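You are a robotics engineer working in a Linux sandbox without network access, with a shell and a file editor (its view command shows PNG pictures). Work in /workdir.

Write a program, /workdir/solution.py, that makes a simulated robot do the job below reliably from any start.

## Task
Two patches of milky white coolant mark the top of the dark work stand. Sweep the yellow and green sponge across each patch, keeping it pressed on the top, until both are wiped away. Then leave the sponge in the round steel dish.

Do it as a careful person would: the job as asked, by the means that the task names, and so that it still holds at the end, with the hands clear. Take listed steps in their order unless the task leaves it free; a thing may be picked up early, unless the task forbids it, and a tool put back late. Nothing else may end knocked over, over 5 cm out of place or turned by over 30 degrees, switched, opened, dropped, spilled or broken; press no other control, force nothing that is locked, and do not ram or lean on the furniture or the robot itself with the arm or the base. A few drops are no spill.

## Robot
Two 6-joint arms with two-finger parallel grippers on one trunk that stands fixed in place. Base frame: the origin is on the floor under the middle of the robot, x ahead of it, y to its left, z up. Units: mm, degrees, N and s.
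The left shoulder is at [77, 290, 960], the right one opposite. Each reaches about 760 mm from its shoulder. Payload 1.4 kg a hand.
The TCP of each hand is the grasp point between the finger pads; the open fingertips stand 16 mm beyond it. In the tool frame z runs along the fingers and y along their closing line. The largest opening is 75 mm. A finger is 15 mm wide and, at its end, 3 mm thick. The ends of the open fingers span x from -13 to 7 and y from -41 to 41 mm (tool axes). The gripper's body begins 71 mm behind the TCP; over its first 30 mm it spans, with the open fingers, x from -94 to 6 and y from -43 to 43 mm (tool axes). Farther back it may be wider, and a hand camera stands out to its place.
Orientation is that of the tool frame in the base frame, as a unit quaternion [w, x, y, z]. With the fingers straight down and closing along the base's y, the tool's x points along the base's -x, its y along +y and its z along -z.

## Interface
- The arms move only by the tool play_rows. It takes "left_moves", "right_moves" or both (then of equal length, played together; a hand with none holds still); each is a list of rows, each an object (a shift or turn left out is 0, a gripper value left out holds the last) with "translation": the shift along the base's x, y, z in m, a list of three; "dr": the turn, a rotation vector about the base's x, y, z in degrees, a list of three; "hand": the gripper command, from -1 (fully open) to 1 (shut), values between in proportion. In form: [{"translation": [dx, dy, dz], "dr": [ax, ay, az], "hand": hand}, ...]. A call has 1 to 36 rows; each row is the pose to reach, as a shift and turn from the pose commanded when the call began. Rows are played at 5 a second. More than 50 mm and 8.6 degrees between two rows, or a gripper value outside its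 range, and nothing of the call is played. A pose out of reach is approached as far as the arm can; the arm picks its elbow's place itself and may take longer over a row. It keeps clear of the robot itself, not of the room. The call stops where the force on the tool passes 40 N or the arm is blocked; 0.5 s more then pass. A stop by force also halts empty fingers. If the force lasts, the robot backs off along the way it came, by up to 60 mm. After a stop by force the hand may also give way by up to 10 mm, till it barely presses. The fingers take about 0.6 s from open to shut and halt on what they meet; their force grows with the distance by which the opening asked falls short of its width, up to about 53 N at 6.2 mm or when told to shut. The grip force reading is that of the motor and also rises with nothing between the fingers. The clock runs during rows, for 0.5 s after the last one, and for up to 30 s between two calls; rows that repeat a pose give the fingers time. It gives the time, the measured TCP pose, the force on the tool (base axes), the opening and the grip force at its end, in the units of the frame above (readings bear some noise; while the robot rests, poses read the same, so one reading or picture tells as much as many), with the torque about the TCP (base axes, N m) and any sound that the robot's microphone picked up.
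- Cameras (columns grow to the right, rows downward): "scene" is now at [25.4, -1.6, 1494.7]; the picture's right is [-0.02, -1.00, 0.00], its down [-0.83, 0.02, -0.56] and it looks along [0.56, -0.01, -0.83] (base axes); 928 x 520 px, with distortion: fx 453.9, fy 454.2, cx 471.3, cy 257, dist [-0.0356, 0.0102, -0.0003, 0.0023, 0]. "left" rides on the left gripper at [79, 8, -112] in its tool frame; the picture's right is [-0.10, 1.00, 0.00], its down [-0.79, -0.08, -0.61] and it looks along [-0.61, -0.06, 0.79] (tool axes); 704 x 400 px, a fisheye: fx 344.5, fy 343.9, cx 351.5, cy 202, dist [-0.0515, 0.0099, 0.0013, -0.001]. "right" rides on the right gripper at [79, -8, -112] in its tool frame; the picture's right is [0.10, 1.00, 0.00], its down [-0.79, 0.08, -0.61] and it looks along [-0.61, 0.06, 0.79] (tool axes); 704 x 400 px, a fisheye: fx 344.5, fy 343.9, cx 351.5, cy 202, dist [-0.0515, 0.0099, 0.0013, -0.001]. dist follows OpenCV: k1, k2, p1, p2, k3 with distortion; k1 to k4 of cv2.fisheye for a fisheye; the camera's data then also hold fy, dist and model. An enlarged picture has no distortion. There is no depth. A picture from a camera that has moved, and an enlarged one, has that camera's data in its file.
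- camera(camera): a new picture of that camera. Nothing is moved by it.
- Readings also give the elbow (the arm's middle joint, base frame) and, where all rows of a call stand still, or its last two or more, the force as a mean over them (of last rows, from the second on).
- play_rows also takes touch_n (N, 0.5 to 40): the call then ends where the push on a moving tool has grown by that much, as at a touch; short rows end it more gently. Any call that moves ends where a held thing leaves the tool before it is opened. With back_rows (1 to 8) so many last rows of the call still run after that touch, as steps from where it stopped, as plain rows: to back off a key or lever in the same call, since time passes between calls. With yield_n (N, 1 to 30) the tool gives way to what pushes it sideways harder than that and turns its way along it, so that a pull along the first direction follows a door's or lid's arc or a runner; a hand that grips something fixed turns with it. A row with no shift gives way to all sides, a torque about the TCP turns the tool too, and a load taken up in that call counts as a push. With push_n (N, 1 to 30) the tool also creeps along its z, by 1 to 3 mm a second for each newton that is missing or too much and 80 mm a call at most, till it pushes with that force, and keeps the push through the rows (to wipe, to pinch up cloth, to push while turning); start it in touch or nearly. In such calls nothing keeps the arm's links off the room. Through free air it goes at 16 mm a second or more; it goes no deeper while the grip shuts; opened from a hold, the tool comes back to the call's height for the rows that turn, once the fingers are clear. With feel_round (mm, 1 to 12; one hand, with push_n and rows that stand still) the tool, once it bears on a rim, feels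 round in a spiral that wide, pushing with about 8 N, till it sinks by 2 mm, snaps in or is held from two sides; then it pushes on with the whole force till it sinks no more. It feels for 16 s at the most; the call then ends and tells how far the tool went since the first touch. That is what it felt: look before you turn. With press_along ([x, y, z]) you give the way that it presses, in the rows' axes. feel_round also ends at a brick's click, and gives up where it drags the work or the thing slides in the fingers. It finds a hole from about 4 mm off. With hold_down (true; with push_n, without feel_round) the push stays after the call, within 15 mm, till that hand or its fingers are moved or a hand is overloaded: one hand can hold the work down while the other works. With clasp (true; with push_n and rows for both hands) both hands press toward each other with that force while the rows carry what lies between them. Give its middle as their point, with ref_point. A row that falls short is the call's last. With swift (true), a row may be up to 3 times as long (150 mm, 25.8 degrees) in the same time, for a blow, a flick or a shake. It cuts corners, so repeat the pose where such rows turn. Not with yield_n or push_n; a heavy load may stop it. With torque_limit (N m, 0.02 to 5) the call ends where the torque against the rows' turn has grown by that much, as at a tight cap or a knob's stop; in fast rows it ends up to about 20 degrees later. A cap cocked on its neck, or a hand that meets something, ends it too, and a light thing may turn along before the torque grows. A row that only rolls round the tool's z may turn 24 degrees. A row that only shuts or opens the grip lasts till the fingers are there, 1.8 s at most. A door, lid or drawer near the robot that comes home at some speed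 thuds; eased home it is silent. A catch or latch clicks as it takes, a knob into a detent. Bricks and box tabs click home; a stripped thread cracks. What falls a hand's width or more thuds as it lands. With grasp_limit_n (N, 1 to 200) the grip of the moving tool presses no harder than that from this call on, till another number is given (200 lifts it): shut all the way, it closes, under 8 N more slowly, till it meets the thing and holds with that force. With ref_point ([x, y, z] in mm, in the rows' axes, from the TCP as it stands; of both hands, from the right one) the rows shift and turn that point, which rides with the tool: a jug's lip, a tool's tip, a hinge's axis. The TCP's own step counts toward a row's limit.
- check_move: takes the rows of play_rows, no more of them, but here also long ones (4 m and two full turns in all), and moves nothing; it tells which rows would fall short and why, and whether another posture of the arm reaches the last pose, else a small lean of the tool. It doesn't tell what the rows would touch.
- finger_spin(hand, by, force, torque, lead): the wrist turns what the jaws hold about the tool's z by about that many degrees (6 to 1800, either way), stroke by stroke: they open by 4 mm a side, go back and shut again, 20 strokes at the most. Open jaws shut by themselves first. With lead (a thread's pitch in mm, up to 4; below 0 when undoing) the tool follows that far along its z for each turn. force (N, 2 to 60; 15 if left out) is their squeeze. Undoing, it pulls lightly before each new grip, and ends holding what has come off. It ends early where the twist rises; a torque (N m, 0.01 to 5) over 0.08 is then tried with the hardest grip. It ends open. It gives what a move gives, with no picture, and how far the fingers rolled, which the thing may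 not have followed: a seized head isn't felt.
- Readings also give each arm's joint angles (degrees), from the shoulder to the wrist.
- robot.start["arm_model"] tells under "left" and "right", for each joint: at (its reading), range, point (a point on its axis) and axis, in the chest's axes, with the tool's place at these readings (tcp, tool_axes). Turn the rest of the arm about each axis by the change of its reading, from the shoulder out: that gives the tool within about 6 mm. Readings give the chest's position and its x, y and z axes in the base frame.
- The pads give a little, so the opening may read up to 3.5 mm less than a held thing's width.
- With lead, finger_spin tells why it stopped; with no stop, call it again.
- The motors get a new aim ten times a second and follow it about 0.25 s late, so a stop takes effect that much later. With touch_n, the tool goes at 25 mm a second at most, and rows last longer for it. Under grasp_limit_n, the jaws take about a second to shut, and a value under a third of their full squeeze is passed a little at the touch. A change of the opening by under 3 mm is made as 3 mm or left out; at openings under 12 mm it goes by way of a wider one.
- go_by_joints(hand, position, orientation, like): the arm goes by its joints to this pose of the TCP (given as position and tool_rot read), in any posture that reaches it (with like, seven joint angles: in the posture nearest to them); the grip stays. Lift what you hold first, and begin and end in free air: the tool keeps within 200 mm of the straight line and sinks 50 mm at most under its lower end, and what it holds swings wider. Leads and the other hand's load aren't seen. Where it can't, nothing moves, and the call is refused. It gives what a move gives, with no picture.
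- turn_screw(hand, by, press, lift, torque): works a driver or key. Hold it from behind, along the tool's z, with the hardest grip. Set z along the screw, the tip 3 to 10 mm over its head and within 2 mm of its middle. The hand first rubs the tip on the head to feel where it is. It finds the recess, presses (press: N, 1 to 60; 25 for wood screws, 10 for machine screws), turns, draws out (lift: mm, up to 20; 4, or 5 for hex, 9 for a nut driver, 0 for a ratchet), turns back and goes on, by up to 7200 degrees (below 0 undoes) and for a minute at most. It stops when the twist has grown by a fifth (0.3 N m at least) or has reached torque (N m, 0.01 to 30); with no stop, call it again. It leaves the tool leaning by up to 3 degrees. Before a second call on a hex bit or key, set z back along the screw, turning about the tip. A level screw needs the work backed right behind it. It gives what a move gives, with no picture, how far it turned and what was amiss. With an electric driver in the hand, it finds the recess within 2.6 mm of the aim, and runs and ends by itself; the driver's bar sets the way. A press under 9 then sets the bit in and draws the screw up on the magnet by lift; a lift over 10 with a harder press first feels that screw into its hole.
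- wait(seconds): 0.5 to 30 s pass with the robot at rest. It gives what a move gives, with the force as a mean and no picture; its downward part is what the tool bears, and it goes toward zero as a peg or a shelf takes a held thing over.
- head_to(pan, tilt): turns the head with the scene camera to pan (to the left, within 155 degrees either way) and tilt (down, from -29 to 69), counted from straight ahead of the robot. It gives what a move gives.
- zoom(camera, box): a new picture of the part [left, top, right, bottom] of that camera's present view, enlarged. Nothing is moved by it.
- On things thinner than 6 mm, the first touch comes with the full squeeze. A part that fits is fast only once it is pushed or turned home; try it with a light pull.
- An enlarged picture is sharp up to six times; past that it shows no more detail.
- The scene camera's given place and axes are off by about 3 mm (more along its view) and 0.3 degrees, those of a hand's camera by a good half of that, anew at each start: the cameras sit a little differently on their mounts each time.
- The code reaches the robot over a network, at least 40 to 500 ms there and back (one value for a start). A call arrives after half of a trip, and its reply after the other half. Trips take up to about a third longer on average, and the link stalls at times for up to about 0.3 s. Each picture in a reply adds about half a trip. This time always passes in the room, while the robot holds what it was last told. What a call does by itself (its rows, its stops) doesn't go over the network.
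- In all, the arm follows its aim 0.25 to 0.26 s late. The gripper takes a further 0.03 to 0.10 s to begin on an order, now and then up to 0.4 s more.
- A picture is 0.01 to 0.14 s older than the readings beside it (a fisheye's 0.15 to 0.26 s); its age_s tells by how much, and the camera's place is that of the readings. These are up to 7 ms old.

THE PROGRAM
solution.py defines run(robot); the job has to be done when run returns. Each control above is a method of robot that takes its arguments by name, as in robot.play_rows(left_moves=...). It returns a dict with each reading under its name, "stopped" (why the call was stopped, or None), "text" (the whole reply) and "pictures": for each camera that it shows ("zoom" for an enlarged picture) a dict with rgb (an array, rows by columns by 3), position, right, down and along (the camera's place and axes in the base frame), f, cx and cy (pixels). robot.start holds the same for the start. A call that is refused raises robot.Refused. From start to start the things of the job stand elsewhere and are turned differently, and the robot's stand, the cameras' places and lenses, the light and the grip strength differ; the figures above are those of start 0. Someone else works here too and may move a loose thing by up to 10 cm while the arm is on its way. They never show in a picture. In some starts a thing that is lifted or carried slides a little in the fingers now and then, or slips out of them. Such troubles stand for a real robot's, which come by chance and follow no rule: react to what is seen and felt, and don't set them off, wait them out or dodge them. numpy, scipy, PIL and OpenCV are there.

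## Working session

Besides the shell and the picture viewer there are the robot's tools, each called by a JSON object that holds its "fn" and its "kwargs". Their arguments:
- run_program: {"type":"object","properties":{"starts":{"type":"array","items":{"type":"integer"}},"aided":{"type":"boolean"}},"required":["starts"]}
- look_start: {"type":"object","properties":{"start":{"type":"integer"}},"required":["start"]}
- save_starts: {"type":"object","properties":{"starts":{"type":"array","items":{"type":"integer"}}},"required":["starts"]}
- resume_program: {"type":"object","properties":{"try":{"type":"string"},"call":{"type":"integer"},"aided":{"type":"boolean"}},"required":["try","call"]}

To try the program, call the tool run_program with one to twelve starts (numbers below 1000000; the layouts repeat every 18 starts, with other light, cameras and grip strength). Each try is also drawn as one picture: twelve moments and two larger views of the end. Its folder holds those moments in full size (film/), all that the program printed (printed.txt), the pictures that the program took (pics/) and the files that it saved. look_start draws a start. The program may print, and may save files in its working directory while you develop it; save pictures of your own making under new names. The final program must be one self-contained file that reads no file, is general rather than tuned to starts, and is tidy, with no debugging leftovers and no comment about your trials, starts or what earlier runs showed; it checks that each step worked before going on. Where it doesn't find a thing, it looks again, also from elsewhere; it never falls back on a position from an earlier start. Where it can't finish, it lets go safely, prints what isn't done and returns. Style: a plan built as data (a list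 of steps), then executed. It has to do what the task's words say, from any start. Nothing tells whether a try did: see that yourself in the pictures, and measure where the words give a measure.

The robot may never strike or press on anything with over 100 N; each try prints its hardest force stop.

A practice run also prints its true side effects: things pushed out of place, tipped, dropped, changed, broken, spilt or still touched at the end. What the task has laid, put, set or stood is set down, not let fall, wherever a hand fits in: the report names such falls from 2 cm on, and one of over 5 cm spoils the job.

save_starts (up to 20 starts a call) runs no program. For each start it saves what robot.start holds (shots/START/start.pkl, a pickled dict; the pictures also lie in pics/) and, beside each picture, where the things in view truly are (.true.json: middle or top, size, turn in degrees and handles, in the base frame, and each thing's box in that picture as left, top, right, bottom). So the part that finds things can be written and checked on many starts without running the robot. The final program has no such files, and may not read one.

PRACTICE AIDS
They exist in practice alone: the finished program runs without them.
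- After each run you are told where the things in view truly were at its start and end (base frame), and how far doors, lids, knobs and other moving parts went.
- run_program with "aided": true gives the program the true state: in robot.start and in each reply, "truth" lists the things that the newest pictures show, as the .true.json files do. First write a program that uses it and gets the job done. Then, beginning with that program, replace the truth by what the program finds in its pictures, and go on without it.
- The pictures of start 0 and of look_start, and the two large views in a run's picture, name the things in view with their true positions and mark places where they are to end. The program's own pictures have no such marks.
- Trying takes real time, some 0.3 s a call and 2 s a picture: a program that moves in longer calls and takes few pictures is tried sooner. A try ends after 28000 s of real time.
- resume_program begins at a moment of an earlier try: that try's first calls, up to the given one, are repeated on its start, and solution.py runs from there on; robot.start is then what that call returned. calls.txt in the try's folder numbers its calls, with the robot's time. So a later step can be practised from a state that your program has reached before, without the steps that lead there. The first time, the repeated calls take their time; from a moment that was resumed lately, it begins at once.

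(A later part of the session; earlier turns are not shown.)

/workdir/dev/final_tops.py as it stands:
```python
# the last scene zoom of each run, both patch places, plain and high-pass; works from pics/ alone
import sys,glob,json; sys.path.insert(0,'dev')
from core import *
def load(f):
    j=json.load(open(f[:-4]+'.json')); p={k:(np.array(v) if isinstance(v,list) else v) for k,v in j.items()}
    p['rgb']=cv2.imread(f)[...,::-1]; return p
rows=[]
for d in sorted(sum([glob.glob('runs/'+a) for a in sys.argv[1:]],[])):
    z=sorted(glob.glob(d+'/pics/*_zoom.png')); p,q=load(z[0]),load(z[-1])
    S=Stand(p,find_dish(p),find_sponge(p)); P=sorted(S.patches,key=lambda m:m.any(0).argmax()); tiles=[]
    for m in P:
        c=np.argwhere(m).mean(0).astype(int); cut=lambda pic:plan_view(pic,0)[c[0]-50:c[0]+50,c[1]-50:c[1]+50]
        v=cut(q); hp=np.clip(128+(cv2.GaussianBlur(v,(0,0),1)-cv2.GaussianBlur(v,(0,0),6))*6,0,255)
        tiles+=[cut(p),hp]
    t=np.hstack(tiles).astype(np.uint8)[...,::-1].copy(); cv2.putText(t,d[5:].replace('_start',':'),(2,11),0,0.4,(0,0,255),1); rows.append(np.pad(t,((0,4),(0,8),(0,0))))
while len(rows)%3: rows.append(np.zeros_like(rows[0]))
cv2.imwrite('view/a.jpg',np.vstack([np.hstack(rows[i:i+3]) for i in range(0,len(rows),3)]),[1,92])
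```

```bash
cd /workdir && ls runs | tail -30 && cmp solution.py runs/035_start98/solution.py && echo same && python3 dev/final_tops.py '035_*' && ls -la view/a.jpg
```

```text
033_start4
033_start5
033_start6
033_start7
033_start8
033_start9
034_start86
034_start87
034_start88
034_start89
034_start90
034_start91
034_start92
034_start93
034_start94
034_start95
034_start96
034_start97
035_start100
035_start101
035_start102
035_start103
035_start120004
035_start230011
035_start340021
035_start450006
035_start560034
035_start670003
035_start98
035_start99
same
-rw-r--r-- 1 agent agent 121200 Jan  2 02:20 view/a.jpg
```

View /workdir/view/a.jpg

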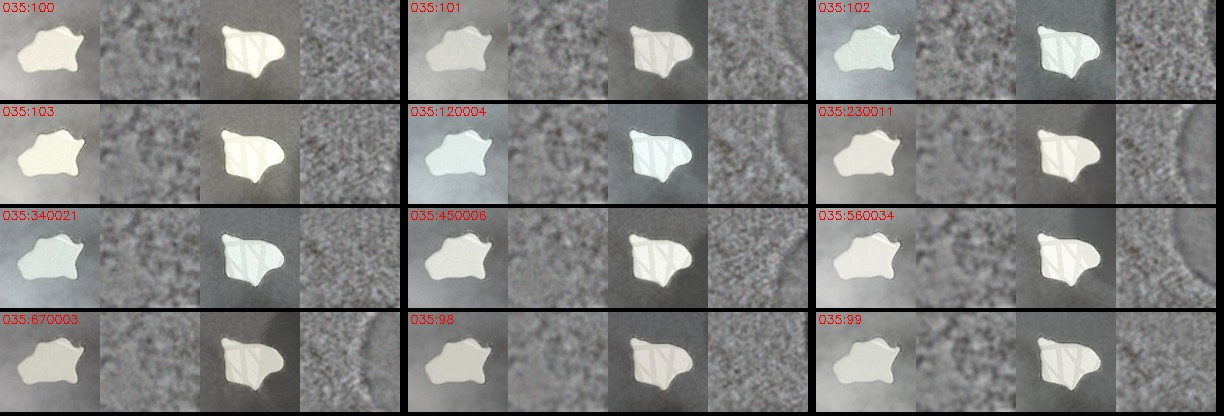

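```bash
cd /workdir && cat dev/final_tops.py && for d in runs/035_*; do echo "== $d"; tail -4 $d/printed.txt; done; ls runs/035_start98
```

```text
# the last scene zoom of each run, both patch places, plain and high-pass; works from pics/ alone
import sys,glob,json; sys.path.insert(0,'dev')
from core import *
def load(f):
    j=json.load(open(f[:-4]+'.json')); p={k:(np.array(v) if isinstance(v,list) else v) for k,v in j.items()}
    p['rgb']=cv2.imread(f)[...,::-1]; return p
rows=[]
for d in sorted(sum([glob.glob('runs/'+a) for a in sys.argv[1:]],[])):
    z=sorted(glob.glob(d+'/pics/*_zoom.png')); p,q=load(z[0]),load(z[-1])
    S=Stand(p,find_dish(p),find_sponge(p)); P=sorted(S.patches,key=lambda m:m.any(0).argmax()); tiles=[]
    for m in P:
        c=np.argwhere(m).mean(0).astype(int); cut=lambda pic:plan_view(pic,0)[c[0]-50:c[0]+50,c[1]-50:c[1]+50]
        v=cut(q); hp=np.clip(128+(cv2.GaussianBlur(v,(0,0),1)-cv2.GaussianBlur(v,(0,0),6))*6,0,255)
        tiles+=[cut(p),hp]
    t=np.hstack(tiles).astype(np.uint8)[...,::-1].copy(); cv2.putText(t,d[5:].replace('_start',':'),(2,11),0,0.4,(0,0,255),1); rows.append(np.pad(t,((0,4),(0,8),(0,0))))
while len(rows)%3: rows.append(np.zeros_like(rows[0]))
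cv2.imwrite('view/a.jpg',np.vstack([np.hstack(rows[i:i+3]) for i in range(0,len(rows),3)]),[1,92])
== runs/035_start100
Done: both patches are wiped away and the sponge lies in the dish.
== runs/035_start101
Done: both patches are wiped away and the sponge lies in the dish.
== runs/035_start102
Done: both patches are wiped away and the sponge lies in the dish.
== runs/035_start103
Done: both patches are wiped away and the sponge lies in the dish.
== runs/035_start120004
Done: both patches are wiped away and the sponge lies in the dish.
== runs/035_start230011
Done: both patches are wiped away and the sponge lies in the dish.
== runs/035_start340021
Done: both patches are wiped away and the sponge lies in the dish.
== runs/035_start450006
Done: both patches are wiped away and the sponge lies in the dish.
== runs/035_start560034
Done: both patches are wiped away and the sponge lies in the dish.
== runs/035_start670003
Done: both patches are wiped away and the sponge lies in the dish.
== runs/035_start98
Done: both patches are wiped away and the sponge lies in the dish.
== runs/035_start99
Done: both patches are wiped away and the sponge lies in the dish.
calls.txt
film
film.png
pics
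printed.txt
solution.py
```

View /workdir/runs/034_start90/film.png

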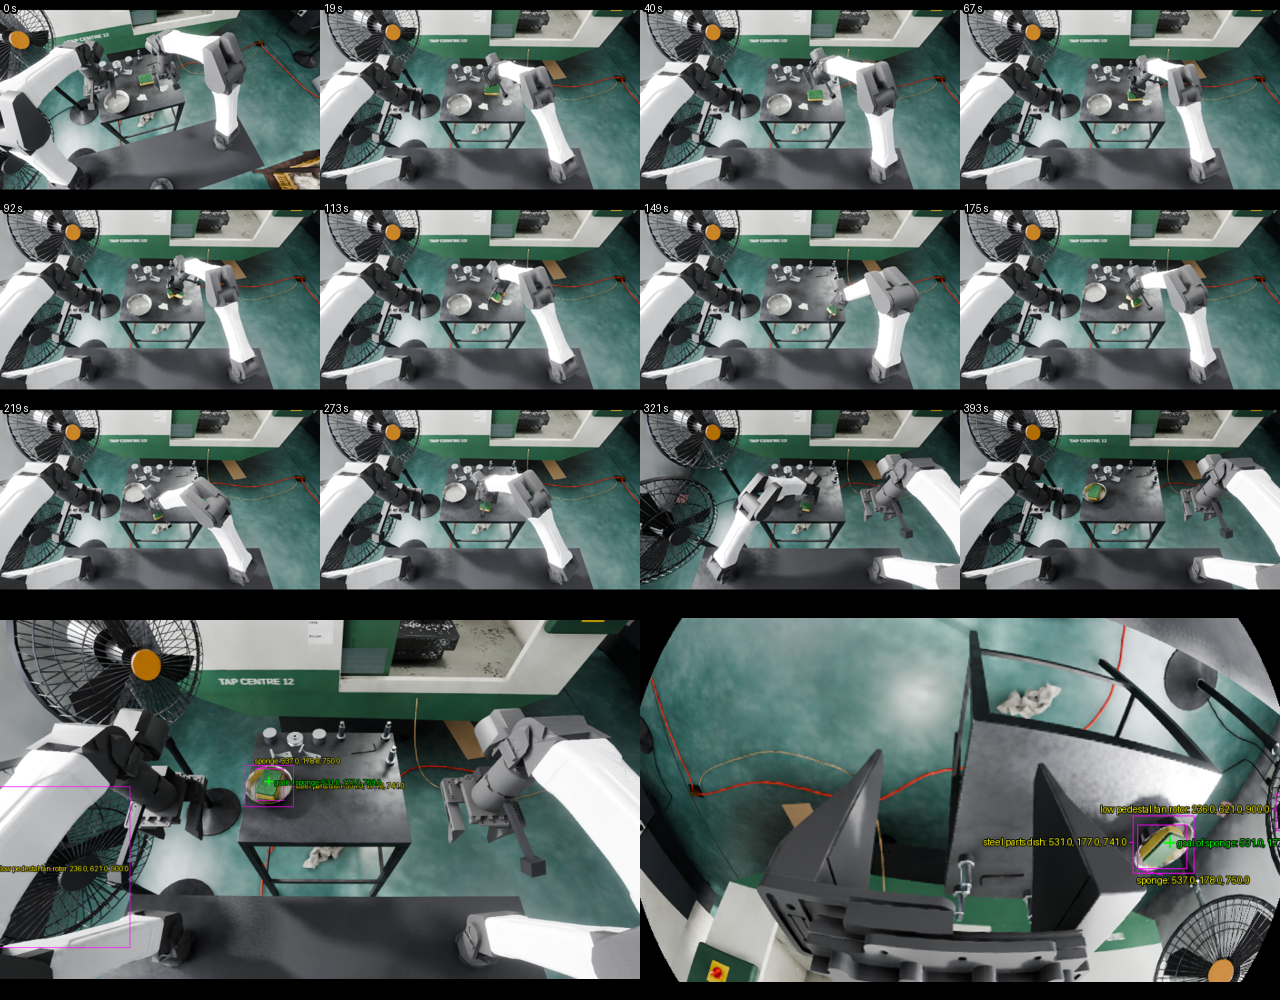

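```bash
cd /workdir && python3 -m py_compile solution.py && wc -l solution.py && grep -nE "open\(|imwrite|imread|pickle|truth|savez|np\.save|np\.load|TODO|debug|start [0-9]|trial" solution.py; grep -n "^import\|^from" solution.py; tail -70 solution.py; for d in runs/034_* runs/035_*; do cmp -s solution.py $d/solution.py || echo "differs $d"; done; cat runs/034_*/printed.txt runs/035_*/printed.txt | sort | uniq -c
```

```text
1212 solution.py
5:from collections import namedtuple
6:from itertools import product
8:import cv2
9:import numpy as np
10:from scipy import ndimage
11:from scipy.optimize import least_squares
12:from scipy.spatial.transform import Rotation
        self.unwiped = {number: plan_points(grown(patch, 3))
                        for number, patch in enumerate(self.patches)}

    def wipe_patch(self, number):
        self.fetch(self.unwiped[number].mean(0))
        self.wipe(self.unwiped[number])
        del self.unwiped[number]

    def wipe_remains(self):
        # Held higher, the sponge casts a softer shadow, whose border cannot pass for coolant.
        for height in (25, 50, 75):
            for number in list(self.unwiped):
                self.wipe_patch(number)
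            if not (self.hold and self.show_patches(height)):
                self.recover()
            self.note_remains()
            if not self.unwiped:
                return
        raise Trouble("coolant is still seen on the top")

    def put_sponge_in_dish(self):
        if not self.hold and WELL_INSIDE < self.off_dish() < DISH_RADIUS + 70:
            self.push_off_rim()
        if self.hold or self.off_dish() > DISH_RADIUS:
            self.fetch(self.dish)
            self.alight(self.place_in_dish)
            self.release()
        if self.off_dish() > WELL_INSIDE:
            raise Trouble("the sponge does not lie in the dish")


Step = namedtuple("Step", "aim action arguments attempts")

PLAN = [
    Step("find the patches, the sponge and the dish", Job.find_things, (), 2),
    Step("wipe the right patch", Job.wipe_patch, (0,), 8),
    Step("wipe the left patch", Job.wipe_patch, (1,), 8),
    Step("make sure that no coolant is left", Job.wipe_remains, (), 4),
    Step("leave the sponge in the dish", Job.put_sponge_in_dish, (), 8),
]
RECOVERY = Step("let go and clear the hands", Job.recover, (), 3)


def attempt(job, step):
    """Runs a step's action once and tells whether it worked."""
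    try:
        step.action(job, *step.arguments)
    except Trouble as trouble:
        print(f"Trying to {step.aim}: {trouble}.")
        return False
    return True


def carry_out(job, step):
    """Tries a step until it works, clearing the hands after each failure; False if it does not."""
    for _ in range(step.attempts):
        if attempt(job, step):
            return True
        if step is not RECOVERY:
            carry_out(job, RECOVERY)
    return False


def run(robot):
    job = Job(robot)
    for index, step in enumerate(PLAN):
        if not carry_out(job, step):
            print("Not done: " + "; ".join(left.aim for left in PLAN[index:]) + ".")
            return
    print("Done: both patches are wiped away and the sponge lies in the dish.")
     24 Done: both patches are wiped away and the sponge lies in the dish.
```

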